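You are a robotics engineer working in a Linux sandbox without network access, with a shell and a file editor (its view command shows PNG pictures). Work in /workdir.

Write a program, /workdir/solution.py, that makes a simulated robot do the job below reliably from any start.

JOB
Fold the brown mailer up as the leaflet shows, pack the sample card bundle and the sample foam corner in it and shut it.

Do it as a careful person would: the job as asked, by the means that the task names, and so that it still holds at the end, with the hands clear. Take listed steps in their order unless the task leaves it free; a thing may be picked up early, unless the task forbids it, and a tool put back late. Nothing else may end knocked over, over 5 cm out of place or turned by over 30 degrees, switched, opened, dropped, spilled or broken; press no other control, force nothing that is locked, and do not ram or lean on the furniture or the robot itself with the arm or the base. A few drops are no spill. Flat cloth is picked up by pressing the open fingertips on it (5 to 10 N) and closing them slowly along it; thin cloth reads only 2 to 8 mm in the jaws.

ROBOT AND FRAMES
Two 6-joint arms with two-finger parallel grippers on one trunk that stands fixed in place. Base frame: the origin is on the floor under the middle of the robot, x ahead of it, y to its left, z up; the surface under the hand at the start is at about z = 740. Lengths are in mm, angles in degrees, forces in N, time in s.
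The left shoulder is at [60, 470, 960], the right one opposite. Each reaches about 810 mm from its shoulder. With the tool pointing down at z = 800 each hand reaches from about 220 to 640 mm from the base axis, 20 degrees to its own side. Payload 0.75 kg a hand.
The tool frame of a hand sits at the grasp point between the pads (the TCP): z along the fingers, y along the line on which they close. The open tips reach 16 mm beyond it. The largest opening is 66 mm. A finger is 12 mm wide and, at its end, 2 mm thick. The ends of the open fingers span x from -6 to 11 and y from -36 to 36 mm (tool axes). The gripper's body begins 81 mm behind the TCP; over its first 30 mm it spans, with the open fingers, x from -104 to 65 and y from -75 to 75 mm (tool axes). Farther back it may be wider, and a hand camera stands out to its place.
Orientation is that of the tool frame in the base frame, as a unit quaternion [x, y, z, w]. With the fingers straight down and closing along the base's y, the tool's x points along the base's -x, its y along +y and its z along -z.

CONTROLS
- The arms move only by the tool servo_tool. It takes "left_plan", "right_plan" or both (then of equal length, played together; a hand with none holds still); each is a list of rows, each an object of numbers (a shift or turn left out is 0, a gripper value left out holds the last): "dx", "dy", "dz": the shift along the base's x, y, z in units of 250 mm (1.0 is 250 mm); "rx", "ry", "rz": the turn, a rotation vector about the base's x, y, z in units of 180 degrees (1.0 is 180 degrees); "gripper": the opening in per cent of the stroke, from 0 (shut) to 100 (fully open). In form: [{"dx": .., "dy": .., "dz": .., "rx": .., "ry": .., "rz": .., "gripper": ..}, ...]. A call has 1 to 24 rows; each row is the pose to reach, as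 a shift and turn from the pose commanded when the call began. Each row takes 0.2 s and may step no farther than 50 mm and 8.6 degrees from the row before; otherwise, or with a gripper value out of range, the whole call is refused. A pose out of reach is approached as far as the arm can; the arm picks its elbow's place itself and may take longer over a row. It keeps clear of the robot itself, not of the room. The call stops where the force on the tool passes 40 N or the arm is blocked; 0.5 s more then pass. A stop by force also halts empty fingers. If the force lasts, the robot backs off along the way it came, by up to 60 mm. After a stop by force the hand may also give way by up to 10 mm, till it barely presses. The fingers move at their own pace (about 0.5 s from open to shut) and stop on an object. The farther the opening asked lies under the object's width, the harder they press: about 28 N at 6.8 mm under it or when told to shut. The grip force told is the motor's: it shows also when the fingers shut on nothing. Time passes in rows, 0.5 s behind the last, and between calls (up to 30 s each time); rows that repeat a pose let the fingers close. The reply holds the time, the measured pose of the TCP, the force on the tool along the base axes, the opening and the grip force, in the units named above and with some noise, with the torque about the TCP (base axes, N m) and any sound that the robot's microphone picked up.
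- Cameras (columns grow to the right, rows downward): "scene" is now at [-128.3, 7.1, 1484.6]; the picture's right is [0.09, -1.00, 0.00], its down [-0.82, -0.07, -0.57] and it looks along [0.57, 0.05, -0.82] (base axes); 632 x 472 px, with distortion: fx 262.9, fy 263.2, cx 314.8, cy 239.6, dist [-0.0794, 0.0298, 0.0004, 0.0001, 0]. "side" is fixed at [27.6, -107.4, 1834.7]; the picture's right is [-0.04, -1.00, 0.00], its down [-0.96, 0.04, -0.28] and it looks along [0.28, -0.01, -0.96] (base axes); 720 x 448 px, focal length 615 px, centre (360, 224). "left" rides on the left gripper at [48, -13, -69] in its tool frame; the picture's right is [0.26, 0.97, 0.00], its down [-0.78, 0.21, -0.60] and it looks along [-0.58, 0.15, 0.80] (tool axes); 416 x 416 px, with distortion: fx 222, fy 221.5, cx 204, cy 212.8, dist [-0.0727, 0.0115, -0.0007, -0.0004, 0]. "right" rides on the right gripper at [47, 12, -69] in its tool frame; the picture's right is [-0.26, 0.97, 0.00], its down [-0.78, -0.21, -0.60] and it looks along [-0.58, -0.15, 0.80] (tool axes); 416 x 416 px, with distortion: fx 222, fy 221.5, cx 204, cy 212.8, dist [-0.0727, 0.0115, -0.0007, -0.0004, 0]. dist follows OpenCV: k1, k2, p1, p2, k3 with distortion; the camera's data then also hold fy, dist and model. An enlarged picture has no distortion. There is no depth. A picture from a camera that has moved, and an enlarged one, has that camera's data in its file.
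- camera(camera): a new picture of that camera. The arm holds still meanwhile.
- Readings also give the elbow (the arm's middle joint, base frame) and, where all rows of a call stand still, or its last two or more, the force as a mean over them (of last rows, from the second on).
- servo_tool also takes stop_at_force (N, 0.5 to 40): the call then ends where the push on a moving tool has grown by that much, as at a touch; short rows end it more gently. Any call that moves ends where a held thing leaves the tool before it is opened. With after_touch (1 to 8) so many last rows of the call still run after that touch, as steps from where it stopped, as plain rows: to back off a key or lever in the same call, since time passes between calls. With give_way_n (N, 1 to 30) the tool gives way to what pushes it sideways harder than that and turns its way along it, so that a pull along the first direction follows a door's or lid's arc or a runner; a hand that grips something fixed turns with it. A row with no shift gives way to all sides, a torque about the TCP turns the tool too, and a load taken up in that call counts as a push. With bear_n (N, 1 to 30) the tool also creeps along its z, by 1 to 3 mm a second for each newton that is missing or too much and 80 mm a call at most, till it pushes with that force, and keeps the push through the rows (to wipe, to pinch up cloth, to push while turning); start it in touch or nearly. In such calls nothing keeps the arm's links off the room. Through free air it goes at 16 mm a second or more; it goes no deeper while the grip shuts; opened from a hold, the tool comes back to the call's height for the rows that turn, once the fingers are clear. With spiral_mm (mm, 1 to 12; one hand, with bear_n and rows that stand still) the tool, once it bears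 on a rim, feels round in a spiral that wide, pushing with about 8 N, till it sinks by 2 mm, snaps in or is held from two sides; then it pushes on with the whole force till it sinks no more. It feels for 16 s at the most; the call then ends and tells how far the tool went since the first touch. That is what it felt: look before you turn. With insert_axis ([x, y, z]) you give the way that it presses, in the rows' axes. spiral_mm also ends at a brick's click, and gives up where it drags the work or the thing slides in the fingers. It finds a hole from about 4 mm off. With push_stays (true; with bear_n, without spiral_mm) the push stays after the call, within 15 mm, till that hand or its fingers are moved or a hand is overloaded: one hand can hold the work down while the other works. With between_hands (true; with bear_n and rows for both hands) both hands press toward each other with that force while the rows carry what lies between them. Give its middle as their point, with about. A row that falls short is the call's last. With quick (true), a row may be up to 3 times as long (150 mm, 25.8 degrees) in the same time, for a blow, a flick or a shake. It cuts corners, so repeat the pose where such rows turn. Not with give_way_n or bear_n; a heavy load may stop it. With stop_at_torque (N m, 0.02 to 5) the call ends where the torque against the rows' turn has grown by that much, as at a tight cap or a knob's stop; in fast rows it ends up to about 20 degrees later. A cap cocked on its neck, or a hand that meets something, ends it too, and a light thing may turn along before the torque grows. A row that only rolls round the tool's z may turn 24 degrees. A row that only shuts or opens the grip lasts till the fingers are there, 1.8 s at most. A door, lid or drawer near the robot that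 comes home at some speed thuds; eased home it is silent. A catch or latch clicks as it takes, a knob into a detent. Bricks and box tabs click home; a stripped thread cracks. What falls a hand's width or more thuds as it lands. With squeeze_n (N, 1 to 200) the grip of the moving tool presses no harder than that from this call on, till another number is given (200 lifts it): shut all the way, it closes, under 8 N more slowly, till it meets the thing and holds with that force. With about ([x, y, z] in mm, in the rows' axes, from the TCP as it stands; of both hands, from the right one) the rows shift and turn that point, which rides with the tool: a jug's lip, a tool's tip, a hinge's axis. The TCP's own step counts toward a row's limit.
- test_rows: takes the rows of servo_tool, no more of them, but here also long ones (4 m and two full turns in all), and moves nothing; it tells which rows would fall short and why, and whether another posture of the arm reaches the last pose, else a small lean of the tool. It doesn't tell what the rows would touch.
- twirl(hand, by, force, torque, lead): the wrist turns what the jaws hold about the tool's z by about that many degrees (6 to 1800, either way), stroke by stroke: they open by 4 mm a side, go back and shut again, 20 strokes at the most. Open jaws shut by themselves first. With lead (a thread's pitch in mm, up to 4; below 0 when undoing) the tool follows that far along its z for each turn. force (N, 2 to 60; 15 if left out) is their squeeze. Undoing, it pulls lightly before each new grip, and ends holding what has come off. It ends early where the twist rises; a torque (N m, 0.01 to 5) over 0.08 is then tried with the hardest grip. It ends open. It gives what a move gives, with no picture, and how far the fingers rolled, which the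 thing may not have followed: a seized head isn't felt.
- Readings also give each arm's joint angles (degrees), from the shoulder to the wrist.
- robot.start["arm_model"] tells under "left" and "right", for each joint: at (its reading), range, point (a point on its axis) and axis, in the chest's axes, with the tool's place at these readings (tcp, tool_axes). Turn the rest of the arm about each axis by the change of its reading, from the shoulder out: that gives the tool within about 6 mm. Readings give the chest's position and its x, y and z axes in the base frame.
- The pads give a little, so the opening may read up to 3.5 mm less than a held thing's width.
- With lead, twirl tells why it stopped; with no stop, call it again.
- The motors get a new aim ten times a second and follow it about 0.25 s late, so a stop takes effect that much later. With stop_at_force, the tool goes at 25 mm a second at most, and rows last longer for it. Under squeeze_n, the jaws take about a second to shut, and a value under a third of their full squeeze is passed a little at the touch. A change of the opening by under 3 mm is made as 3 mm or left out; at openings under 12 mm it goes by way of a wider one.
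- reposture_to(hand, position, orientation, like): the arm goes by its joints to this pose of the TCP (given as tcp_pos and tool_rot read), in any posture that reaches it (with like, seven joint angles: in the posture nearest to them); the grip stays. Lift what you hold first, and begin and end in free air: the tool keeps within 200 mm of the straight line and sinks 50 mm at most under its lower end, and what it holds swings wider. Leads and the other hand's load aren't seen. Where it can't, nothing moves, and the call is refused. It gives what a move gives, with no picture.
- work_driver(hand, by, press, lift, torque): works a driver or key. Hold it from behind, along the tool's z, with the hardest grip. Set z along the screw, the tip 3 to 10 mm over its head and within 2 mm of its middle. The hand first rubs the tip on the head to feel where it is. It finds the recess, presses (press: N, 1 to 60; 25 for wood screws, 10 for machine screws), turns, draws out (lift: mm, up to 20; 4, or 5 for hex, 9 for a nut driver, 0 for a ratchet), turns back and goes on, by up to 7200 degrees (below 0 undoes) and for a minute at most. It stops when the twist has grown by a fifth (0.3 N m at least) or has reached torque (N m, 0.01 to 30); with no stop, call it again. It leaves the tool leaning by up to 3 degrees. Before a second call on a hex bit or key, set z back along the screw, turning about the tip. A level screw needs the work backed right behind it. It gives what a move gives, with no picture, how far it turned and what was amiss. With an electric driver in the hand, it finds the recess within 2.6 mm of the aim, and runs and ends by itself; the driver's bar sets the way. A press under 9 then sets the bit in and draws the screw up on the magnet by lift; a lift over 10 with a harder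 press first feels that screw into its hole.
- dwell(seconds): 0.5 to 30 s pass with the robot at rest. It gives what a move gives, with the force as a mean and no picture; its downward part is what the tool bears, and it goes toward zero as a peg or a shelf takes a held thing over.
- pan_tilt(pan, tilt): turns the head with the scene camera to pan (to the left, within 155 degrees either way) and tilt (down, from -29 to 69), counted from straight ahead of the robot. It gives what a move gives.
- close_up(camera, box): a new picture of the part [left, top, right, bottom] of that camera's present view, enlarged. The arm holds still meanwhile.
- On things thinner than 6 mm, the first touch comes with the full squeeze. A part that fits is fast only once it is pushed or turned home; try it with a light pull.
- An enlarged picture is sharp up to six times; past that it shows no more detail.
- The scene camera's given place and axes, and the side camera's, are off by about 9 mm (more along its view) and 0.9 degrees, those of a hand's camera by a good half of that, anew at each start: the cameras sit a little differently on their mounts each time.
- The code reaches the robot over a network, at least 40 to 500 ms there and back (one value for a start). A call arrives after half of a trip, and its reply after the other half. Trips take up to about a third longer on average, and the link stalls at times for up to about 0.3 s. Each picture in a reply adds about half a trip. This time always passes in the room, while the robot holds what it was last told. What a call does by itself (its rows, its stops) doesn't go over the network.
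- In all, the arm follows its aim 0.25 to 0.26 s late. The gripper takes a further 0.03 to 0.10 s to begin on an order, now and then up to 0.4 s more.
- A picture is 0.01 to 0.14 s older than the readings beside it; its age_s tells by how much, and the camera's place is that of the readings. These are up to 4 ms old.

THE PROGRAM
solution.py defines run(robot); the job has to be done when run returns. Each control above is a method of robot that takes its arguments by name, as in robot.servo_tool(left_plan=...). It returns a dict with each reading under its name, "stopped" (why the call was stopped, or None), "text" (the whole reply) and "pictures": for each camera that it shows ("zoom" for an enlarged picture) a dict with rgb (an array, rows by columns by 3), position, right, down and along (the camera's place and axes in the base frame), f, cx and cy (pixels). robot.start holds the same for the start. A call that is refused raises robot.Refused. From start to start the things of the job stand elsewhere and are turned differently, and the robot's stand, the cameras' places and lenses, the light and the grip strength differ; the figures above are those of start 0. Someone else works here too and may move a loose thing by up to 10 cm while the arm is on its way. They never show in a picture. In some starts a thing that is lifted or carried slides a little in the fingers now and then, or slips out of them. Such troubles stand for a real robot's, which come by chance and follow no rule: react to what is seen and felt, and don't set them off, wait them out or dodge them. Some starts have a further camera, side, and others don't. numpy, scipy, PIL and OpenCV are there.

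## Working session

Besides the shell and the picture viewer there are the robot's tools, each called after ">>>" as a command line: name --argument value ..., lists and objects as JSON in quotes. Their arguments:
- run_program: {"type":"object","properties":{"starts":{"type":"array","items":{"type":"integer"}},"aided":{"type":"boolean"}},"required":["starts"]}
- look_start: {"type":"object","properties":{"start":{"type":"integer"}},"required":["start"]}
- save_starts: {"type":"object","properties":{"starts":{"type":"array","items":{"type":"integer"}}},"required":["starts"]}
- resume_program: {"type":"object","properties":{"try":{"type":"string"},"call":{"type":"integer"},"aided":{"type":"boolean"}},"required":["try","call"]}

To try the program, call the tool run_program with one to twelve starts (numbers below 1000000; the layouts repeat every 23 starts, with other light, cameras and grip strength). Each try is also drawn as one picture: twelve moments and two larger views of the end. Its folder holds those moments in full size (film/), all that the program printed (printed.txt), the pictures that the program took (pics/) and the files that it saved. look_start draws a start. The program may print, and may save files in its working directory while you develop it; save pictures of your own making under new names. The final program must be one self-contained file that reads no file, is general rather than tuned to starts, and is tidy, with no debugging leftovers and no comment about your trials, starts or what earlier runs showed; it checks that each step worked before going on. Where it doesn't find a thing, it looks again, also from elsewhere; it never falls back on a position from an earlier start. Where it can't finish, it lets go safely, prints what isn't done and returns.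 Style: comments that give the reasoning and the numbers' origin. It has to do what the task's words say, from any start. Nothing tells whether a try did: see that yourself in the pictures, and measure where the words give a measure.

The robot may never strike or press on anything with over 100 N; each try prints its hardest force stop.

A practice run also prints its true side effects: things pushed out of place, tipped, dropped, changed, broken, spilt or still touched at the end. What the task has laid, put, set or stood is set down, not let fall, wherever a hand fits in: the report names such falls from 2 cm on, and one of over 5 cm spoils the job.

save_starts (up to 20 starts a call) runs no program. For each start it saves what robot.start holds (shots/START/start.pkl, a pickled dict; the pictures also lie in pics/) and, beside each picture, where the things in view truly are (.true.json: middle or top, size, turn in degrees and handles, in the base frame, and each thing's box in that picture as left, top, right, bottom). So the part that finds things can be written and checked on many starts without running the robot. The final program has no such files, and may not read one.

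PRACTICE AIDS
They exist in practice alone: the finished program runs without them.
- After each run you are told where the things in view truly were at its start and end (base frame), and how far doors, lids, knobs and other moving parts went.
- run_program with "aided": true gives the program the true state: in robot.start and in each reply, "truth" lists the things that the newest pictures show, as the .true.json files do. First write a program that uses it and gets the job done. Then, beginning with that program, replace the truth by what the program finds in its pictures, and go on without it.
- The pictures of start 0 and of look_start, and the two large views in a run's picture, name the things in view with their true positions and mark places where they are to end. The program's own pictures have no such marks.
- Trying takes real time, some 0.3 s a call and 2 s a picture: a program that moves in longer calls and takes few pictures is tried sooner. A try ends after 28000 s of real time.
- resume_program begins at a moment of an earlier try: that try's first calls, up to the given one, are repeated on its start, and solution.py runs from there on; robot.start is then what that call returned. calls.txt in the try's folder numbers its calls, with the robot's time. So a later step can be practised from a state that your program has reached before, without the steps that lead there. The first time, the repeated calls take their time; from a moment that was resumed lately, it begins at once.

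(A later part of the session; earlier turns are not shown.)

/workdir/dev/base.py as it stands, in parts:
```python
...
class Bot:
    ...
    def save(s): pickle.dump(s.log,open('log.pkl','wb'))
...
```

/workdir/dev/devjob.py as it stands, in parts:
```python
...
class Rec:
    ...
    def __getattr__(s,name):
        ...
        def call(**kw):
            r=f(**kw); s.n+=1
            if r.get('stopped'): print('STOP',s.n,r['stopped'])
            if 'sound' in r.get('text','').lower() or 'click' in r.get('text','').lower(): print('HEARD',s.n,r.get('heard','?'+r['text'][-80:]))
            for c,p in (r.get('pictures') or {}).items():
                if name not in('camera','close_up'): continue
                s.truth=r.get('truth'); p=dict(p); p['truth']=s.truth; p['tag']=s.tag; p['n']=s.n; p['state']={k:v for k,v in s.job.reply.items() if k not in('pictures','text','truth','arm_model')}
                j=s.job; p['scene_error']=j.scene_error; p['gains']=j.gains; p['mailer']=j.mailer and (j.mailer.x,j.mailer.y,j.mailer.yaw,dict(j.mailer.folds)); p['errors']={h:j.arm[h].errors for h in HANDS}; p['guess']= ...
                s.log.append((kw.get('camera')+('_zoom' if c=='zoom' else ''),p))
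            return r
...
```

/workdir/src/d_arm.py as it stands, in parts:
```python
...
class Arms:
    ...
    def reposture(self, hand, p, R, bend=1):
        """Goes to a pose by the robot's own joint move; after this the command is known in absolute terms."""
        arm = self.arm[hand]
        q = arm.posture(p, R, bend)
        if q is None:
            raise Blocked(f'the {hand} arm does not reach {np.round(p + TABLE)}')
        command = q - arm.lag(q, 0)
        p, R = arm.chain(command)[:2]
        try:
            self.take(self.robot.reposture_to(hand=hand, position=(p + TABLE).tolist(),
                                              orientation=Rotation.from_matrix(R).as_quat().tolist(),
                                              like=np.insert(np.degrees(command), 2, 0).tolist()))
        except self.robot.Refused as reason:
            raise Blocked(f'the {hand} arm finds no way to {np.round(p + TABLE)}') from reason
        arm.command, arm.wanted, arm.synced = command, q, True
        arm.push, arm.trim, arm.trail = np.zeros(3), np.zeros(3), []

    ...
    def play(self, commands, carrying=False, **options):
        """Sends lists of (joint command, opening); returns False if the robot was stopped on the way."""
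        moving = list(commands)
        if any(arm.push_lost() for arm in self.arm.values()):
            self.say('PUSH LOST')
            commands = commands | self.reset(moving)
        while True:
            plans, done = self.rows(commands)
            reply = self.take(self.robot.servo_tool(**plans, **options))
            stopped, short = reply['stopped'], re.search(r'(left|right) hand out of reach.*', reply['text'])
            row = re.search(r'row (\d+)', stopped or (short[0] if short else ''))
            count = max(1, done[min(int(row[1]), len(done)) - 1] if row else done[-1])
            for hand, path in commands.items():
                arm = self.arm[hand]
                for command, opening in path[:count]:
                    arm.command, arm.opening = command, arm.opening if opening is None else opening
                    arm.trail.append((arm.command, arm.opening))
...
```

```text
truly, at the end (base frame, mm): brown mailer middle [330.0, 17.0, 741.0], turned -90.0 degrees; sample card bundle middle [336.0, 60.0, 751.0], turned -94.0 degrees; brown mailer inside top [334.0, 17.0, 743.0], turned -90.0 degrees; sample foam corner middle [325.0, 0.0, 751.0], turned -94.0 degrees; brown mailer left wall top middle [330.0, 107.0, 804.0], turned to 93.5 degrees (shut 90.0, open 0.0); brown mailer left outer wall middle [330.0, 110.0, 773.0], turned to 89.6 degrees (shut 90.0, open 0.0); brown mailer left front ear middle [298.0, 107.0, 772.0], turned to 89.5 degrees (shut 90.0, open 0.0); brown mailer left inner wall middle [330.0, 103.0, 773.0], turned to 85.8 degrees (shut 90.0, open 0.0); brown mailer left back ear middle [361.0, 107.0, 771.0], turned to 89.5 degrees (shut 90.0, open 0.0); brown mailer left lid wing middle [331.0, 94.0, 779.0],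 turned to 101.3 degrees (shut 90.0, open 0.0); brown mailer right wall top middle [329.0, -73.0, 804.0], turned to 93.6 degrees (shut 90.0, open 0.0); brown mailer right outer wall middle [329.0, -77.0, 773.0], turned to 89.6 degrees (shut 90.0, open 0.0); brown mailer right front ear middle [297.0, -73.0, 772.0], turned to 89.5 degrees (shut 90.0, open 0.0); brown mailer right inner wall middle [329.0, -69.0, 773.0], turned to 85.8 degrees (shut 90.0, open 0.0); brown mailer right back ear middle [360.0, -73.0, 771.0], turned to 89.5 degrees (shut 90.0, open 0.0); brown mailer right lid wing middle [330.0, -63.0, 779.0], turned to 94.6 degrees (shut 90.0, open 0.0)
truly, parts that move: brown mailer left wall top turns from 90 (shut) to 0 (open) degrees: 0 at the start, -0.9 to 95 on the way, 93.5 at the end; brown mailer left outer wall turns from 90 (shut) to 0 (open) degrees: -0 at the start, -0 to 90.5 on the way, 89.6 at the end; brown mailer left inner wall turns from 90 (shut) to 0 (open) degrees: 0 at the start, 0 to 136.7 on the way, 85.8 at the end; brown mailer left back ear turns from 90 (shut) to 0 (open) degrees: 0 at the start, -1.9 to 156.2 on the way, 89.5 at the end; brown mailer left front ear turns from 90 (shut) to 0 (open) degrees: -0 at the start, -49 to 168.6 on the way, 89.5 at the end; brown mailer left lid wing turns from 90 (shut) to 0 (open) degrees: 0 at the start, -14.7 to 172 on the way, 101.3 at the end; brown mailer back wall turns from 90 (shut) to 0 (open) degrees: -0 at the start, -0.2 to 126.1 on the way, 91.1 at the end; brown mailer front wall turns from 90 (shut) to 0 (open) degrees: 0 at the start, -0.3 to 153.9 on the way, 89.2 at the end
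The mailer is folded, packed and shut.

start 811: the program ran to its end; ended at 1535 s after 718 calls; force stops 0; side effects: none; picture: runs/139_start811/film.png
truly, at the start (base frame, mm): brown mailer middle [331.0, 21.0, 741.0], turned -57.0 degrees; sample card bundle middle [296.0, 357.0, 748.0], turned -144.0 degrees; brown mailer inside top [334.0, 24.0, 743.0], turned -57.0 degrees; sample foam corner middle [429.0, -278.0, 748.0], turned -140.0 degrees; brown mailer left lid wing middle [420.0, 205.0, 741.0], turned to 0.0 degrees (shut 90.0, open 0.0); brown mailer left back ear middle [340.0, 165.0, 741.0], turned to 0.0 degrees (shut 90.0, open 0.0); brown mailer lid middle [477.0, 117.0, 741.0], turned to -0.0 degrees (shut 90.0, open 0.0); brown mailer tuck flap middle [546.0, 162.0, 741.0], turned to -0.0 degrees (shut 90.0, open 0.0); brown mailer left wall top middle [243.0, 155.0, 741.0], turned to 0.0 degrees (shut 90.0, open 0.0); brown mailer left inner wall middle [225.0, 184.0, 741.0], turned to 0.0 degrees (shut 90.0, open 0.0); brown mailer left outer wall middle [262.0, 126.0, 741.0], turned to -0.0 degrees (shut 90.0, open 0.0); brown mailer back wall middle [405.0, 70.0, 741.0], turned to -0.0 degrees (shut 90.0, open 0.0); brown mailer right front ear middle [321.0, -122.0, 741.0], turned to -0.0 degrees (shut 90.0, open 0.0); brown mailer front wall middle [257.0, -27.0, 741.0], turned to 0.0 degrees (shut 90.0, open 0.0); brown mailer right outer wall middle [399.0, -83.0, 741.0], turned to -0.0 degrees (shut 90.0, open 0.0); brown mailer right wall top middle [418.0, -113.0, 741.0], turned to 0.0 degrees (shut 90.0, open 0.0)
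truly, at the end (base frame, mm): brown mailer middle [356.0, 2.0, 741.0], turned -90.0 degrees; sample card bundle middle [358.0, 39.0, 751.0], turned -92.0 degrees; brown mailer inside top [360.0, 2.0, 743.0], turned -90.0 degrees; sample foam corner middle [349.0, -21.0, 751.0], turned -92.0 degrees; brown mailer right wall top middle [356.0, -88.0, 804.0], turned to 93.9 degrees (shut 90.0, open 0.0); brown mailer left wall top middle [355.0, 92.0, 804.0], turned to 93.9 degrees (shut 90.0, open 0.0); brown mailer right outer wall middle [356.0, -92.0, 773.0], turned to 89.6 degrees (shut 90.0, open 0.0); brown mailer right front ear middle [324.0, -88.0, 772.0], turned to 89.5 degrees (shut 90.0, open 0.0); brown mailer left outer wall middle [355.0, 95.0, 773.0], turned to 89.6 degrees (shut 90.0, open 0.0); brown mailer left front ear middle [323.0, 92.0, 772.0], turned to 89.5 degrees (shut 90.0, open 0.0); brown mailer right inner wall middle [356.0, -84.0, 773.0], turned to 85.4 degrees (shut 90.0, open 0.0); brown mailer left inner wall middle [355.0, 88.0, 773.0], turned to 85.4 degrees (shut 90.0, open 0.0); brown mailer right back ear middle [387.0, -88.0, 771.0], turned to 89.5 degrees (shut 90.0, open 0.0); brown mailer right lid wing middle [357.0, -78.0, 779.0], turned to 95.4 degrees (shut 90.0, open 0.0); brown mailer left back ear middle [386.0, 92.0, 771.0], turned to 89.5 degrees (shut 90.0, open 0.0); brown mailer left lid wing middle [356.0, 79.0, 780.0], turned to 103.2 degrees (shut 90.0, open 0.0)
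truly, parts that move: brown mailer left lid wing turns from 90 (shut) to 0 (open) degrees: 0 at the start, -14.1 to 172 on the way, 103.2 at the end; brown mailer left back ear turns from 90 (shut) to 0 (open) degrees: 0 at the start, -1.7 to 156.3 on the way, 89.5 at the end; brown mailer lid turns from 90 (shut) to 0 (open) degrees: -0 at the start, -12.4 to 91.5 on the way, 91.3 at the end; brown mailer tuck flap turns from 90 (shut) to 0 (open) degrees: -0 at the start, -0 to 116.1 on the way, 88.2 at the end; brown mailer left wall top turns from 90 (shut) to 0 (open) degrees: 0 at the start, -0.7 to 95 on the way, 93.9 at the end; brown mailer left inner wall turns from 90 (shut) to 0 (open) degrees: 0 at the start, 0 to 135 on the way, 85.4 at the end; brown mailer left outer wall turns from 90 (shut) to 0 (open) degrees: -0 at the start, -0.1 to 90.5 on the way, 89.6 at the end; brown mailer back wall turns from 90 (shut) to 0 (open) degrees: -0 at the start, -0.1 to 124 on the way, 89.7 at the end
The mailer is folded, packed and shut.

start 812: the program ran to its end; ended at 1331 s after 734 calls; force stops 2, the hardest at 40 N; side effects: none; picture: runs/139_start812/film.png
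truly, at the start (base frame, mm): brown mailer middle [323.0, 23.0, 741.0], turned -92.0 degrees; sample card bundle middle [466.0, 232.0, 748.0], turned 36.0 degrees; brown mailer inside top [327.0, 23.0, 743.0], turned -92.0 degrees; sample foam corner middle [463.0, -242.0, 748.0], turned -61.0 degrees; brown mailer left inner wall middle [330.0, 217.0, 741.0], turned to 0.0 degrees (shut 90.0, open 0.0); brown mailer left wall top middle [329.0, 183.0, 741.0], turned to 0.0 degrees (shut 90.0, open 0.0); brown mailer left outer wall middle [327.0, 148.0, 741.0], turned to -0.0 degrees (shut 90.0, open 0.0); brown mailer left back ear middle [414.0, 135.0, 741.0], turned to 0.0 degrees (shut 90.0, open 0.0); brown mailer right wall top middle [316.0, -137.0, 741.0], turned to 0.0 degrees (shut 90.0, open 0.0); brown mailer right outer wall middle [318.0, -102.0, 741.0], turned to -0.0 degrees (shut 90.0, open 0.0); brown mailer right inner wall middle [315.0, -171.0, 741.0], turned to 0.0 degrees (shut 90.0, open 0.0); brown mailer right back ear middle [405.0, -95.0, 741.0], turned to 0.0 degrees (shut 90.0, open 0.0); brown mailer left front ear middle [240.0, 141.0, 741.0], turned to -0.0 degrees (shut 90.0, open 0.0); brown mailer right front ear middle [232.0, -88.0, 741.0], turned to -0.0 degrees (shut 90.0, open 0.0); brown mailer left lid wing middle [501.0, 122.0, 741.0], turned to 0.0 degrees (shut 90.0, open 0.0); brown mailer back wall middle [411.0, 20.0, 741.0], turned to -0.0 degrees (shut 90.0, open 0.0)
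truly, at the end (base frame, mm): brown mailer middle [349.0, 9.0, 741.0], turned -90.0 degrees; sample card bundle middle [352.0, 45.0, 751.0], turned -92.0 degrees; brown mailer inside top [353.0, 9.0, 743.0], turned -90.0 degrees; sample foam corner middle [347.0, -18.0, 751.0], turned -88.0 degrees; brown mailer left wall top middle [349.0, 99.0, 804.0], turned to 93.8 degrees (shut 90.0, open 0.0); brown mailer left outer wall middle [349.0, 103.0, 773.0], turned to 89.6 degrees (shut 90.0, open 0.0); brown mailer right wall top middle [349.0, -81.0, 804.0], turned to 94.2 degrees (shut 90.0, open 0.0); brown mailer left front ear middle [317.0, 99.0, 772.0], turned to 89.5 degrees (shut 90.0, open 0.0); brown mailer left inner wall middle [349.0, 96.0, 773.0], turned to 85.5 degrees (shut 90.0, open 0.0); brown mailer left back ear middle [380.0, 99.0, 771.0], turned to 89.5 degrees (shut 90.0, open 0.0); brown mailer left lid wing middle [350.0, 86.0, 780.0], turned to 103.3 degrees (shut 90.0, open 0.0); brown mailer right outer wall middle [349.0, -84.0, 773.0], turned to 89.6 degrees (shut 90.0, open 0.0); brown mailer right front ear middle [317.0, -81.0, 772.0], turned to 89.5 degrees (shut 90.0, open 0.0); brown mailer right inner wall middle [349.0, -77.0, 773.0], turned to 85.1 degrees (shut 90.0, open 0.0); brown mailer right lid wing middle [350.0, -72.0, 779.0], turned to 92.9 degrees (shut 90.0, open 0.0); brown mailer right back ear middle [380.0, -81.0, 771.0], turned to 89.5 degrees (shut 90.0, open 0.0)
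truly, parts that move: brown mailer left inner wall turns from 90 (shut) to 0 (open) degrees: 0 at the start, 0 to 136.9 on the way, 85.5 at the end; brown mailer left wall top turns from 90 (shut) to 0 (open) degrees: 0 at the start, -0.4 to 95 on the way, 93.8 at the end; brown mailer left outer wall turns from 90 (shut) to 0 (open) degrees: -0 at the start, -0 to 90.5 on the way, 89.6 at the end; brown mailer left back ear turns from 90 (shut) to 0 (open) degrees: 0 at the start, -0.7 to 156.6 on the way, 89.5 at the end; brown mailer right wall top turns from 90 (shut) to 0 (open) degrees: 0 at the start, -0.6 to 95 on the way, 94.2 at the end; brown mailer right outer wall turns from 90 (shut) to 0 (open) degrees: -0 at the start, -0 to 90.5 on the way, 89.6 at the end; brown mailer right inner wall turns from 90 (shut) to 0 (open) degrees: 0 at the start, -0.1 to 130 on the way, 85.1 at the end; brown mailer right back ear turns from 90 (shut) to 0 (open) degrees: 0 at the start, -2.3 to 156.2 on the way, 89.5 at the end
The mailer is folded, packed and shut.

start 813: the program ran to its end; ended at 1519 s after 711 calls; force stops 0; side effects: none; picture: runs/139_start813/film.png
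truly, at the start (base frame, mm): brown mailer middle [319.0, -35.0, 741.0], turned -72.0 degrees; sample card bundle middle [301.0, 400.0, 748.0], turned -92.0 degrees; brown mailer inside top [323.0, -34.0, 743.0], turned -72.0 degrees; sample foam corner middle [372.0, -326.0, 748.0], turned -100.0 degrees; brown mailer left inner wall middle [260.0, 150.0, 741.0], turned to 0.0 degrees (shut 90.0, open 0.0); brown mailer right outer wall middle [357.0, -155.0, 741.0], turned to -0.0 degrees (shut 90.0, open 0.0); brown mailer left wall top middle [271.0, 117.0, 741.0], turned to 0.0 degrees (shut 90.0, open 0.0); brown mailer right front ear middle [272.0, -171.0, 741.0], turned to -0.0 degrees (shut 90.0, open 0.0); brown mailer right wall top middle [368.0, -188.0, 741.0], turned to 0.0 degrees (shut 90.0, open 0.0); brown mailer left outer wall middle [281.0, 84.0, 741.0], turned to -0.0 degrees (shut 90.0, open 0.0); brown mailer left back ear middle [367.0, 100.0, 741.0], turned to 0.0 degrees (shut 90.0, open 0.0); brown mailer right inner wall middle [378.0, -220.0, 741.0], turned to 0.0 degrees (shut 90.0, open 0.0); brown mailer front wall middle [236.0, -62.0, 741.0], turned to 0.0 degrees (shut 90.0, open 0.0); brown mailer right back ear middle [437.0, -119.0, 741.0], turned to 0.0 degrees (shut 90.0, open 0.0); brown mailer left lid wing middle [454.0, 118.0, 741.0], turned to 0.0 degrees (shut 90.0, open 0.0); brown mailer left front ear middle [202.0, 48.0, 741.0], turned to -0.0 degrees (shut 90.0, open 0.0)
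truly, at the end (base frame, mm): brown mailer middle [347.0, 8.0, 741.0], turned -90.0 degrees; sample card bundle middle [351.0, 45.0, 751.0], turned -92.0 degrees; brown mailer inside top [351.0, 8.0, 743.0], turned -90.0 degrees; sample foam corner middle [342.0, -15.0, 751.0], turned -92.0 degrees; brown mailer left wall top middle [347.0, 98.0, 804.0], turned to 93.9 degrees (shut 90.0, open 0.0); brown mailer right wall top middle [346.0, -82.0, 804.0], turned to 93.9 degrees (shut 90.0, open 0.0); brown mailer left outer wall middle [347.0, 102.0, 773.0], turned to 89.6 degrees (shut 90.0, open 0.0); brown mailer left front ear middle [315.0, 98.0, 772.0], turned to 89.5 degrees (shut 90.0, open 0.0); brown mailer left inner wall middle [347.0, 94.0, 773.0], turned to 85.4 degrees (shut 90.0, open 0.0); brown mailer left back ear middle [378.0, 98.0, 771.0], turned to 89.5 degrees (shut 90.0, open 0.0); brown mailer right outer wall middle [346.0, -85.0, 773.0], turned to 89.6 degrees (shut 90.0, open 0.0); brown mailer right front ear middle [314.0, -82.0, 772.0], turned to 89.5 degrees (shut 90.0, open 0.0); brown mailer left lid wing middle [348.0, 85.0, 780.0], turned to 103.2 degrees (shut 90.0, open 0.0); brown mailer right inner wall middle [346.0, -78.0, 773.0], turned to 85.4 degrees (shut 90.0, open 0.0); brown mailer right back ear middle [377.0, -82.0, 771.0], turned to 89.5 degrees (shut 90.0, open 0.0); brown mailer right lid wing middle [347.0, -72.0, 779.0], turned to 94.9 degrees (shut 90.0, open 0.0)
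truly, parts that move: brown mailer left inner wall turns from 90 (shut) to 0 (open) degrees: 0 at the start, 0 to 131.4 on the way, 85.4 at the end; brown mailer right outer wall turns from 90 (shut) to 0 (open) degrees: -0 at the start, -0.1 to 90.5 on the way, 89.6 at the end; brown mailer left wall top turns from 90 (shut) to 0 (open) degrees: 0 at the start, -0.5 to 95 on the way, 93.9 at the end; brown mailer right front ear turns from 90 (shut) to 0 (open) degrees: -0 at the start, -63.8 to 167.7 on the way, 89.5 at the end; brown mailer right wall top turns from 90 (shut) to 0 (open) degrees: 0 at the start, -1.4 to 95 on the way, 93.9 at the end; brown mailer left outer wall turns from 90 (shut) to 0 (open) degrees: -0 at the start, -0 to 90.5 on the way, 89.6 at the end; brown mailer left back ear turns from 90 (shut) to 0 (open) degrees: 0 at the start, -2.9 to 155.4 on the way, 89.5 at the end; brown mailer right inner wall turns from 90 (shut) to 0 (open) degrees: 0 at the start, 0 to 129.4 on the way, 85.4 at the end
The mailer is folded, packed and shut.

start 814: the program ran to its end; ended at 1452 s after 703 calls; force stops 0; side effects: none; picture: runs/139_start814/film.png
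truly, at the start (base frame, mm): brown mailer middle [311.0, -40.0, 741.0], turned -162.0 degrees; sample card bundle middle [613.0, 189.0, 748.0], turned 93.0 degrees; brown mailer inside top [312.0, -43.0, 743.0], turned -162.0 degrees; sample foam corner middle [239.0, -383.0, 748.0], turned 166.0 degrees; mailer leaflet middle [296.0, -602.0, 873.0], turned -135.0 degrees; brown mailer tuck flap middle [389.0, -285.0, 741.0], turned to -0.0 degrees (shut 90.0, open 0.0); brown mailer right lid wing middle [264.0, -238.0, 741.0], turned to 0.0 degrees (shut 90.0, open 0.0); brown mailer lid middle [364.0, -206.0, 741.0], turned to -0.0 degrees (shut 90.0, open 0.0); brown mailer left lid wing middle [464.0, -174.0, 741.0], turned to 0.0 degrees (shut 90.0, open 0.0); brown mailer back wall middle [338.0, -124.0, 741.0], turned to -0.0 degrees (shut 90.0, open 0.0); brown mailer right back ear middle [228.0, -157.0, 741.0], turned to 0.0 degrees (shut 90.0, open 0.0); brown mailer left back ear middle [447.0, -87.0, 741.0], turned to 0.0 degrees (shut 90.0, open 0.0)
truly, at the end (base frame, mm): brown mailer middle [347.0, -37.0, 741.0], turned -90.0 degrees; sample card bundle middle [349.0, 3.0, 751.0], turned 88.0 degrees; brown mailer inside top [351.0, -37.0, 743.0], turned -90.0 degrees; sample foam corner middle [341.0, -58.0, 751.0], turned -92.0 degrees; mailer leaflet middle [296.0, -602.0, 873.0], turned -135.0 degrees; brown mailer right wall top middle [347.0, -127.0, 804.0], turned to 93.9 degrees (shut 90.0, open 0.0); brown mailer right outer wall middle [347.0, -130.0, 773.0], turned to 89.6 degrees (shut 90.0, open 0.0); brown mailer right front ear middle [315.0, -127.0, 772.0], turned to 89.5 degrees (shut 90.0, open 0.0); brown mailer right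 inner wall middle [347.0, -123.0, 773.0], turned to 85.4 degrees (shut 90.0, open 0.0); brown mailer right lid wing middle [348.0, -117.0, 779.0], turned to 94.6 degrees (shut 90.0, open 0.0); brown mailer right back ear middle [378.0, -127.0, 771.0], turned to 89.5 degrees (shut 90.0, open 0.0); brown mailer left wall top middle [347.0, 53.0, 804.0], turned to 93.8 degrees (shut 90.0, open 0.0); brown mailer left outer wall middle [347.0, 57.0, 773.0], turned to 89.6 degrees (shut 90.0, open 0.0); brown mailer left front ear middle [315.0, 53.0, 772.0], turned to 89.5 degrees (shut 90.0, open 0.0); brown mailer lid middle [347.0, -37.0, 802.0], turned to 91.3 degrees (shut 90.0, open 0.0); brown mailer left inner wall middle [347.0, 50.0, 773.0], turned to 85.6 degrees (shut 90.0, open 0.0)
truly, parts that move: brown mailer tuck flap turns from 90 (shut) to 0 (open) degrees: -0 at the start, -0 to 118.4 on the way, 88.3 at the end; brown mailer right lid wing turns from 90 (shut) to 0 (open) degrees: 0 at the start, -4.2 to 172 on the way, 94.6 at the end; brown mailer lid turns from 90 (shut) to 0 (open) degrees: -0 at the start, -21.3 to 91.3 on the way, 91.3 at the end; brown mailer left lid wing turns from 90 (shut) to 0 (open) degrees: 0 at the start, -13.8 to 172 on the way, 103.3 at the end; brown mailer back wall turns from 90 (shut) to 0 (open) degrees: -0 at the start, -0.4 to 129.8 on the way, 90.1 at the end; brown mailer right back ear turns from 90 (shut) to 0 (open) degrees: 0 at the start, -1.6 to 157.9 on the way, 89.5 at the end; brown mailer left back ear turns from 90 (shut) to 0 (open) degrees: 0 at the start, -2.9 to 155.5 on the way, 89.5 at the end; brown mailer left front ear turns from 90 (shut) to 0 (open) degrees: -0 at the start, -49.2 to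 167.5 on the way, 89.5 at the end
The mailer is folded, packed and shut.

start 815: the program ran to its end; ended at 1716 s after 813 calls; force stops 1, the hardest at 40 N; side effects: none; picture: runs/139_start815/film.png
truly, at the start (base frame, mm): brown mailer middle [312.0, -55.0, 741.0], turned -58.0 degrees; sample card bundle middle [401.0, 231.0, 748.0], turned -147.0 degrees; brown mailer inside top [316.0, -53.0, 743.0], turned -58.0 degrees; sample foam corner middle [317.0, -408.0, 748.0], turned -80.0 degrees; brown mailer left back ear middle [326.0, 88.0, 741.0], turned to 0.0 degrees (shut 90.0, open 0.0); brown mailer left lid wing middle [406.0, 126.0, 741.0], turned to 0.0 degrees (shut 90.0, open 0.0); brown mailer left outer wall middle [247.0, 51.0, 741.0], turned to -0.0 degrees (shut 90.0, open 0.0); brown mailer back wall middle [388.0, -9.0, 741.0], turned to -0.0 degrees (shut 90.0, open 0.0); brown mailer left wall top middle [229.0, 81.0, 741.0], turned to 0.0 degrees (shut 90.0, open 0.0); brown mailer left inner wall middle [211.0, 110.0, 741.0], turned to 0.0 degrees (shut 90.0, open 0.0); brown mailer lid middle [461.0, 36.0, 741.0], turned to -0.0 degrees (shut 90.0, open 0.0); brown mailer left front ear middle [178.0, -3.0, 741.0], turned to -0.0 degrees (shut 90.0, open 0.0); brown mailer tuck flap middle [531.0, 80.0, 741.0], turned to -0.0 degrees (shut 90.0, open 0.0); brown mailer front wall middle [238.0, -101.0, 741.0], turned to 0.0 degrees (shut 90.0, open 0.0); brown mailer right back ear middle [447.0, -107.0, 741.0], turned to 0.0 degrees (shut 90.0, open 0.0); brown mailer right lid wing middle [517.0, -53.0, 741.0], turned to 0.0 degrees (shut 90.0, open 0.0)
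truly, at the end (base frame, mm): brown mailer middle [339.0, 9.0, 741.0], turned -89.0 degrees; sample card bundle middle [341.0, 44.0, 751.0], turned -90.0 degrees; brown mailer inside top [343.0, 10.0, 743.0], turned -89.0 degrees; sample foam corner middle [220.0, -389.0, 748.0], turned -73.0 degrees; brown mailer left lid wing middle [396.0, 116.0, 860.0], turned to -2.4 degrees (shut 90.0, open 0.0); mailer leaflet middle [605.0, -372.0, 873.0], turned -91.0 degrees; brown mailer right lid wing middle [401.0, -94.0, 860.0], turned to -1.4 degrees (shut 90.0, open 0.0); brown mailer left wall top middle [337.0, 100.0, 804.0], turned to 93.6 degrees (shut 90.0, open 0.0); brown mailer left outer wall middle [337.0, 103.0, 773.0], turned to 89.6 degrees (shut 90.0, open 0.0); brown mailer left front ear middle [306.0, 99.0, 772.0], turned to 89.5 degrees (shut 90.0, open 0.0); brown mailer right wall top middle [341.0, -81.0, 804.0], turned to 93.6 degrees (shut 90.0, open 0.0); brown mailer left inner wall middle [337.0, 96.0, 773.0], turned to 85.7 degrees (shut 90.0, open 0.0); brown mailer left back ear middle [369.0, 100.0, 772.0], turned to 89.5 degrees (shut 90.0, open 0.0); brown mailer right outer wall middle [341.0, -84.0, 773.0], turned to 89.6 degrees (shut 90.0, open 0.0); brown mailer right front ear middle [310.0, -81.0, 772.0], turned to 89.5 degrees (shut 90.0, open 0.0); brown mailer right inner wall middle [341.0, -77.0, 773.0], turned to 85.7 degrees (shut 90.0, open 0.0)
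truly, parts that move: brown mailer left back ear turns from 90 (shut) to 0 (open) degrees: 0 at the start, -1.6 to 155.4 on the way, 89.5 at the end; brown mailer left lid wing turns from 90 (shut) to 0 (open) degrees: 0 at the start, -14.7 to 47.1 on the way, -2.4 at the end; brown mailer left outer wall turns from 90 (shut) to 0 (open) degrees: -0 at the start, -0 to 90.5 on the way, 89.6 at the end; brown mailer back wall turns from 90 (shut) to 0 (open) degrees: -0 at the start, -0.2 to 120.4 on the way, 89.4 at the end; brown mailer left wall top turns from 90 (shut) to 0 (open) degrees: 0 at the start, -0.4 to 95.1 on the way, 93.6 at the end; brown mailer left inner wall turns from 90 (shut) to 0 (open) degrees: 0 at the start, 0 to 132.7 on the way, 85.7 at the end; brown mailer lid turns from 90 (shut) to 0 (open) degrees: -0 at the start, -11.8 to 49.9 on the way, -0.5 at the end; brown mailer left front ear turns from 90 (shut) to 0 (open) degrees: -0 at the start, -48.9 to 166.8 on the way, 89.5 at the end
Stopped: the foam corner is not in the box. Not done: packing the card bundle and the foam corner, folding the wings and the flap in, shutting the lid.

start 816: the program ran to its end; ended at 1363 s after 700 calls; force stops 0; side effects: none; picture: runs/139_start816/film.png
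truly, at the start (base frame, mm): brown mailer middle [231.0, -14.0, 741.0], turned -101.0 degrees; sample card bundle middle [314.0, 298.0, 748.0], turned 176.0 degrees; brown mailer inside top [235.0, -14.0, 743.0], turned -101.0 degrees; sample foam corner middle [380.0, -275.0, 748.0], turned 168.0 degrees; brown mailer right back ear middle [294.0, -143.0, 741.0], turned to 0.0 degrees (shut 90.0, open 0.0); brown mailer right lid wing middle [382.0, -151.0, 741.0], turned to 0.0 degrees (shut 90.0, open 0.0); brown mailer left inner wall middle [269.0, 177.0, 741.0], turned to 0.0 degrees (shut 90.0, open 0.0); brown mailer back wall middle [318.0, -31.0, 741.0], turned to -0.0 degrees (shut 90.0, open 0.0); brown mailer left back ear middle [338.0, 83.0, 741.0], turned to 0.0 degrees (shut 90.0, open 0.0); brown mailer lid middle [402.0, -47.0, 741.0], turned to -0.0 degrees (shut 90.0, open 0.0); brown mailer left lid wing middle [423.0, 56.0, 741.0], turned to 0.0 degrees (shut 90.0, open 0.0); brown mailer left wall top middle [262.0, 143.0, 741.0], turned to 0.0 degrees (shut 90.0, open 0.0); brown mailer right outer wall middle [207.0, -136.0, 741.0], turned to -0.0 degrees (shut 90.0, open 0.0); brown mailer left outer wall middle [255.0, 109.0, 741.0], turned to -0.0 degrees (shut 90.0, open 0.0); brown mailer right wall top middle [200.0, -170.0, 741.0], turned to 0.0 degrees (shut 90.0, open 0.0); brown mailer tuck flap middle [483.0, -63.0, 741.0], turned to -0.0 degrees (shut 90.0, open 0.0)
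truly, at the end (base frame, mm): brown mailer middle [349.0, 10.0, 741.0], turned -89.0 degrees; sample card bundle middle [350.0, 46.0, 751.0], turned -90.0 degrees; brown mailer inside top [353.0, 10.0, 743.0], turned -89.0 degrees; sample foam corner middle [344.0, -15.0, 751.0], turned -89.0 degrees; mailer leaflet middle [595.0, -372.0, 873.0], turned -96.0 degrees; brown mailer left wall top middle [348.0, 100.0, 804.0], turned to 94.0 degrees (shut 90.0, open 0.0); brown mailer left outer wall middle [348.0, 103.0, 773.0], turned to 89.6 degrees (shut 90.0, open 0.0); brown mailer right wall top middle [350.0, -81.0, 804.0], turned to 94.1 degrees (shut 90.0, open 0.0); brown mailer left front ear middle [316.0, 99.0, 772.0], turned to 89.5 degrees (shut 90.0, open 0.0); brown mailer left inner wall middle [348.0, 96.0, 773.0], turned to 85.3 degrees (shut 90.0, open 0.0); brown mailer left back ear middle [379.0, 100.0, 771.0], turned to 89.5 degrees (shut 90.0, open 0.0); brown mailer left lid wing middle [349.0, 86.0, 780.0], turned to 103.3 degrees (shut 90.0, open 0.0); brown mailer right outer wall middle [350.0, -84.0, 773.0], turned to 89.6 degrees (shut 90.0, open 0.0); brown mailer right inner wall middle [350.0, -77.0, 773.0], turned to 85.2 degrees (shut 90.0, open 0.0); brown mailer right lid wing middle [351.0, -71.0, 779.0], turned to 94.0 degrees (shut 90.0, open 0.0); brown mailer right back ear middle [381.0, -80.0, 771.0], turned to 89.5 degrees (shut 90.0, open 0.0)
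truly, parts that move: brown mailer right back ear turns from 90 (shut) to 0 (open) degrees: 0 at the start, -2.6 to 155.4 on the way, 89.5 at the end; brown mailer right lid wing turns from 90 (shut) to 0 (open) degrees: 0 at the start, -3.5 to 172 on the way, 94 at the end; brown mailer left inner wall turns from 90 (shut) to 0 (open) degrees: 0 at the start, 0 to 133.1 on the way, 85.3 at the end; brown mailer back wall turns from 90 (shut) to 0 (open) degrees: -0 at the start, -0.1 to 122.7 on the way, 89.9 at the end; brown mailer left back ear turns from 90 (shut) to 0 (open) degrees: 0 at the start, -2.6 to 155.7 on the way, 89.5 at the end; brown mailer lid turns from 90 (shut) to 0 (open) degrees: -0 at the start, -12 to 91.5 on the way, 91.4 at the end; brown mailer left lid wing turns from 90 (shut) to 0 (open) degrees: 0 at the start, -13.9 to 172 on the way, 103.3 at the end; brown mailer left wall top turns from 90 (shut) to 0 (open) degrees: 0 at the start, -0.6 to 95 on the way, 94 at the end
The mailer is folded, packed and shut.
```

```bash
cd /workdir; d=runs/139_start815; ls $d; ls $d/pics | grep png | tail -75 | tr '\n' ' '; echo; sed -n '575,813p' $d/calls.txt | awk '{printf "%s:%s ", $1, $4} END{print ""}' | sed 's/servo_tool/s/g; s/close_up/Z/g; s/camera/C/g; s/reposture_to/R/g'
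```

```text
calls.txt
film
film.png
pics
printed.txt
solution.py
648_right.png 651_right.png 654_left.png 657_left.png 664_right.png 669_zoom.png 670_zoom.png 671_zoom.png 673_zoom.png 674_zoom.png 678_right.png 681_right.png 684_left.png 687_left.png 693_right.png 699_zoom.png 700_zoom.png 701_zoom.png 703_zoom.png 704_zoom.png 708_right.png 711_right.png 714_left.png 717_left.png 723_right.png 728_zoom.png 729_zoom.png 730_zoom.png 732_zoom.png 733_zoom.png 738_right.png 741_right.png 744_left.png 747_left.png 753_right.png 758_zoom.png 759_zoom.png 760_zoom.png 762_zoom.png 763_zoom.png 767_right.png 770_right.png 773_left.png 776_left.png 783_right.png 788_zoom.png 789_zoom.png 790_zoom.png 792_zoom.png 793_zoom.png 797_right.png 800_right.png 803_left.png 806_left.png 812_right.png 817_zoom.png 818_zoom.png 819_zoom.png 821_zoom.png 822_zoom.png 827_right.png 830_right.png 833_left.png 836_left.png 842_right.png 847_zoom.png 848_zoom.png 849_zoom.png 851_zoom.png 852_zoom.png 856_right.png 859_right.png 862_left.png 865_left.png 872_right.png 
575:s 576:s 577:s 578:s 579:s 580:s 581:Z 582:Z 583:Z 584:s 585:Z 586:Z 587:s 588:s 589:s 590:C 591:s 592:s 593:C 594:s 595:s 596:C 597:s 598:s 599:C 600:s 601:s 602:s 603:s 604:s 605:C 606:s 607:s 608:s 609:s 610:Z 611:Z 612:Z 613:s 614:Z 615:Z 616:s 617:s 618:s 619:C 620:s 621:s 622:C 623:s 624:s 625:C 626:s 627:s 628:C 629:s 630:s 631:s 632:s 633:s 634:C 635:s 636:s 637:s 638:s 639:Z 640:Z 641:Z 642:s 643:Z 644:Z 645:s 646:s 647:s 648:C 649:s 650:s 651:C 652:s 653:s 654:C 655:s 656:s 657:C 658:s 659:s 660:s 661:s 662:s 663:C 664:s 665:s 666:s 667:s 668:Z 669:Z 670:Z 671:s 672:Z 673:Z 674:s 675:s 676:s 677:C 678:s 679:s 680:C 681:s 682:s 683:C 684:s 685:s 686:C 687:s 688:s 689:s 690:s 691:s 692:C 693:s 694:s 695:s 696:s 697:Z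 698:Z 699:Z 700:s 701:Z 702:Z 703:s 704:s 705:s 706:C 707:s 708:s 709:C 710:s 711:s 712:C 713:s 714:s 715:C 716:s 717:s 718:s 719:s 720:s 721:C 722:s 723:s 724:s 725:s 726:Z 727:Z 728:Z 729:s 730:Z 731:Z 732:s 733:s 734:s 735:C 736:s 737:s 738:C 739:s 740:s 741:C 742:s 743:s 744:C 745:s 746:s 747:s 748:s 749:s 750:C 751:s 752:s 753:s 754:s 755:Z 756:Z 757:Z 758:s 759:Z 760:Z 761:s 762:s 763:s 764:C 765:s 766:s 767:C 768:s 769:s 770:C 771:s 772:s 773:C 774:s 775:s 776:s 777:s 778:s 779:C 780:s 781:s 782:s 783:s 784:Z 785:Z 786:Z 787:s 788:Z 789:Z 790:s 791:s 792:s 793:C 794:s 795:s 796:C 797:s 798:s 799:C 800:s 801:s 802:C 803:s 804:s 805:s 806:s 807:s 808:C 809:s 810:s 811:s 812:s 813:s 
```

View /workdir/runs/139_start815/film.png

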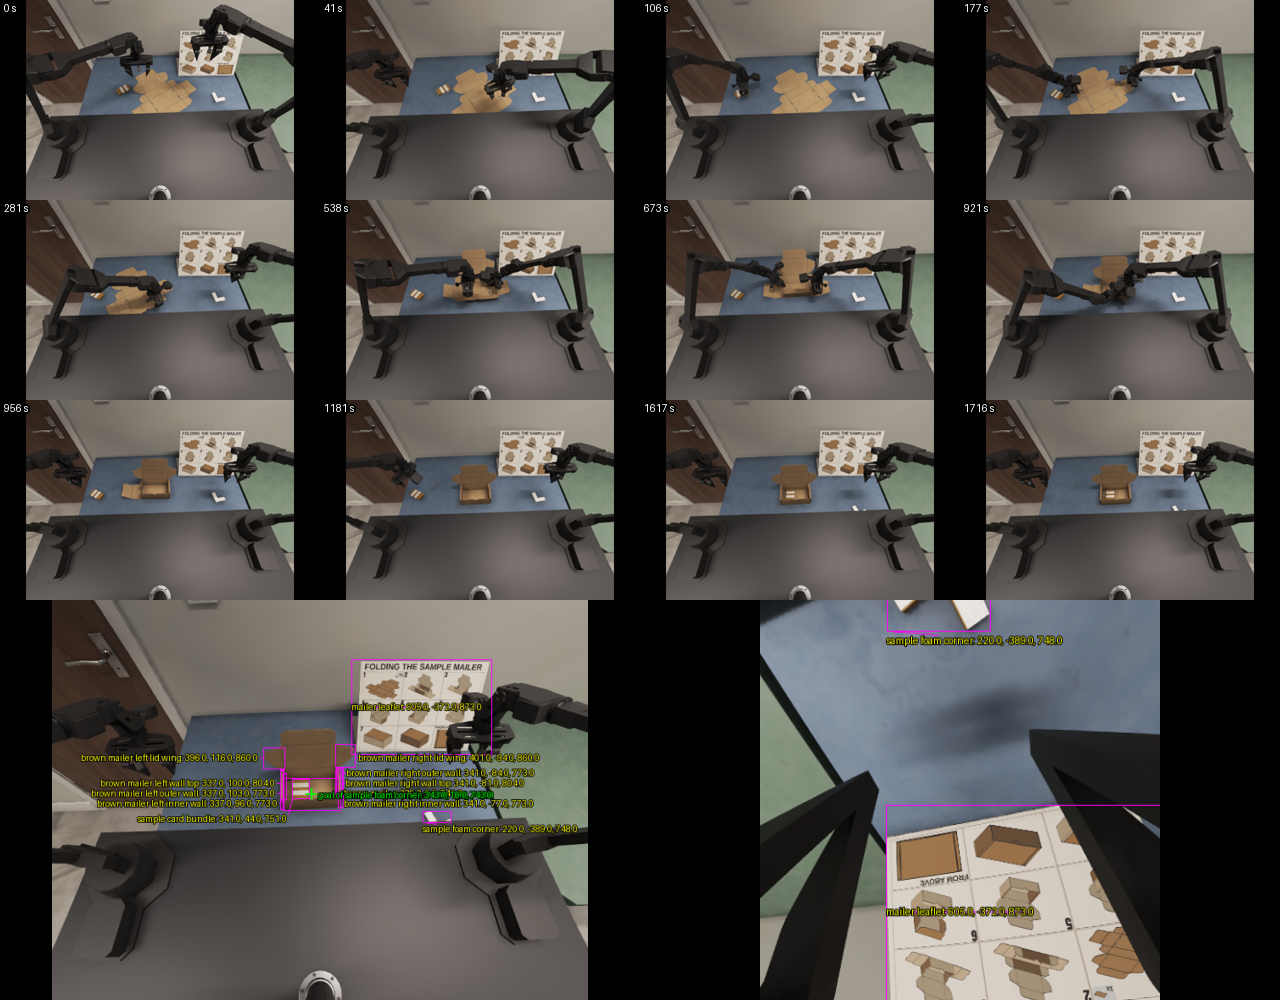

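```bash
cd /workdir; d=runs/139_start815; ls $d/pics | grep png | awk -F_ '$1>=590 && $1<=665' | tr '\n' ' '; python3 - <<'EOF'
from PIL import Image, ImageDraw
import glob,os
d='/workdir/runs/139_start815/pics/'
fs=[f for f in sorted(os.listdir(d)) if f.endswith('png') and 596<=int(f[:3])<=660]
print(len(fs))
fs=fs[-20:]
W=Image.new('RGB',(5*316,4*250))
for i,f in enumerate(fs):
    im=Image.open(d+f).convert('RGB'); im.thumbnail((316,250)); ImageDraw.Draw(im).text((3,3),f,fill='yellow'); W.paste(im,(i%5*316,i//5*250))
W.save('/workdir/v/s815.png')
EOF
```

```text
599_left.png 604_zoom.png 611_left.png 617_left.png 622_zoom.png 623_zoom.png 624_zoom.png 629_right.png 639_zoom.png 640_zoom.png 641_zoom.png 643_zoom.png 644_zoom.png 648_right.png 651_right.png 654_left.png 657_left.png 664_right.png 17
```

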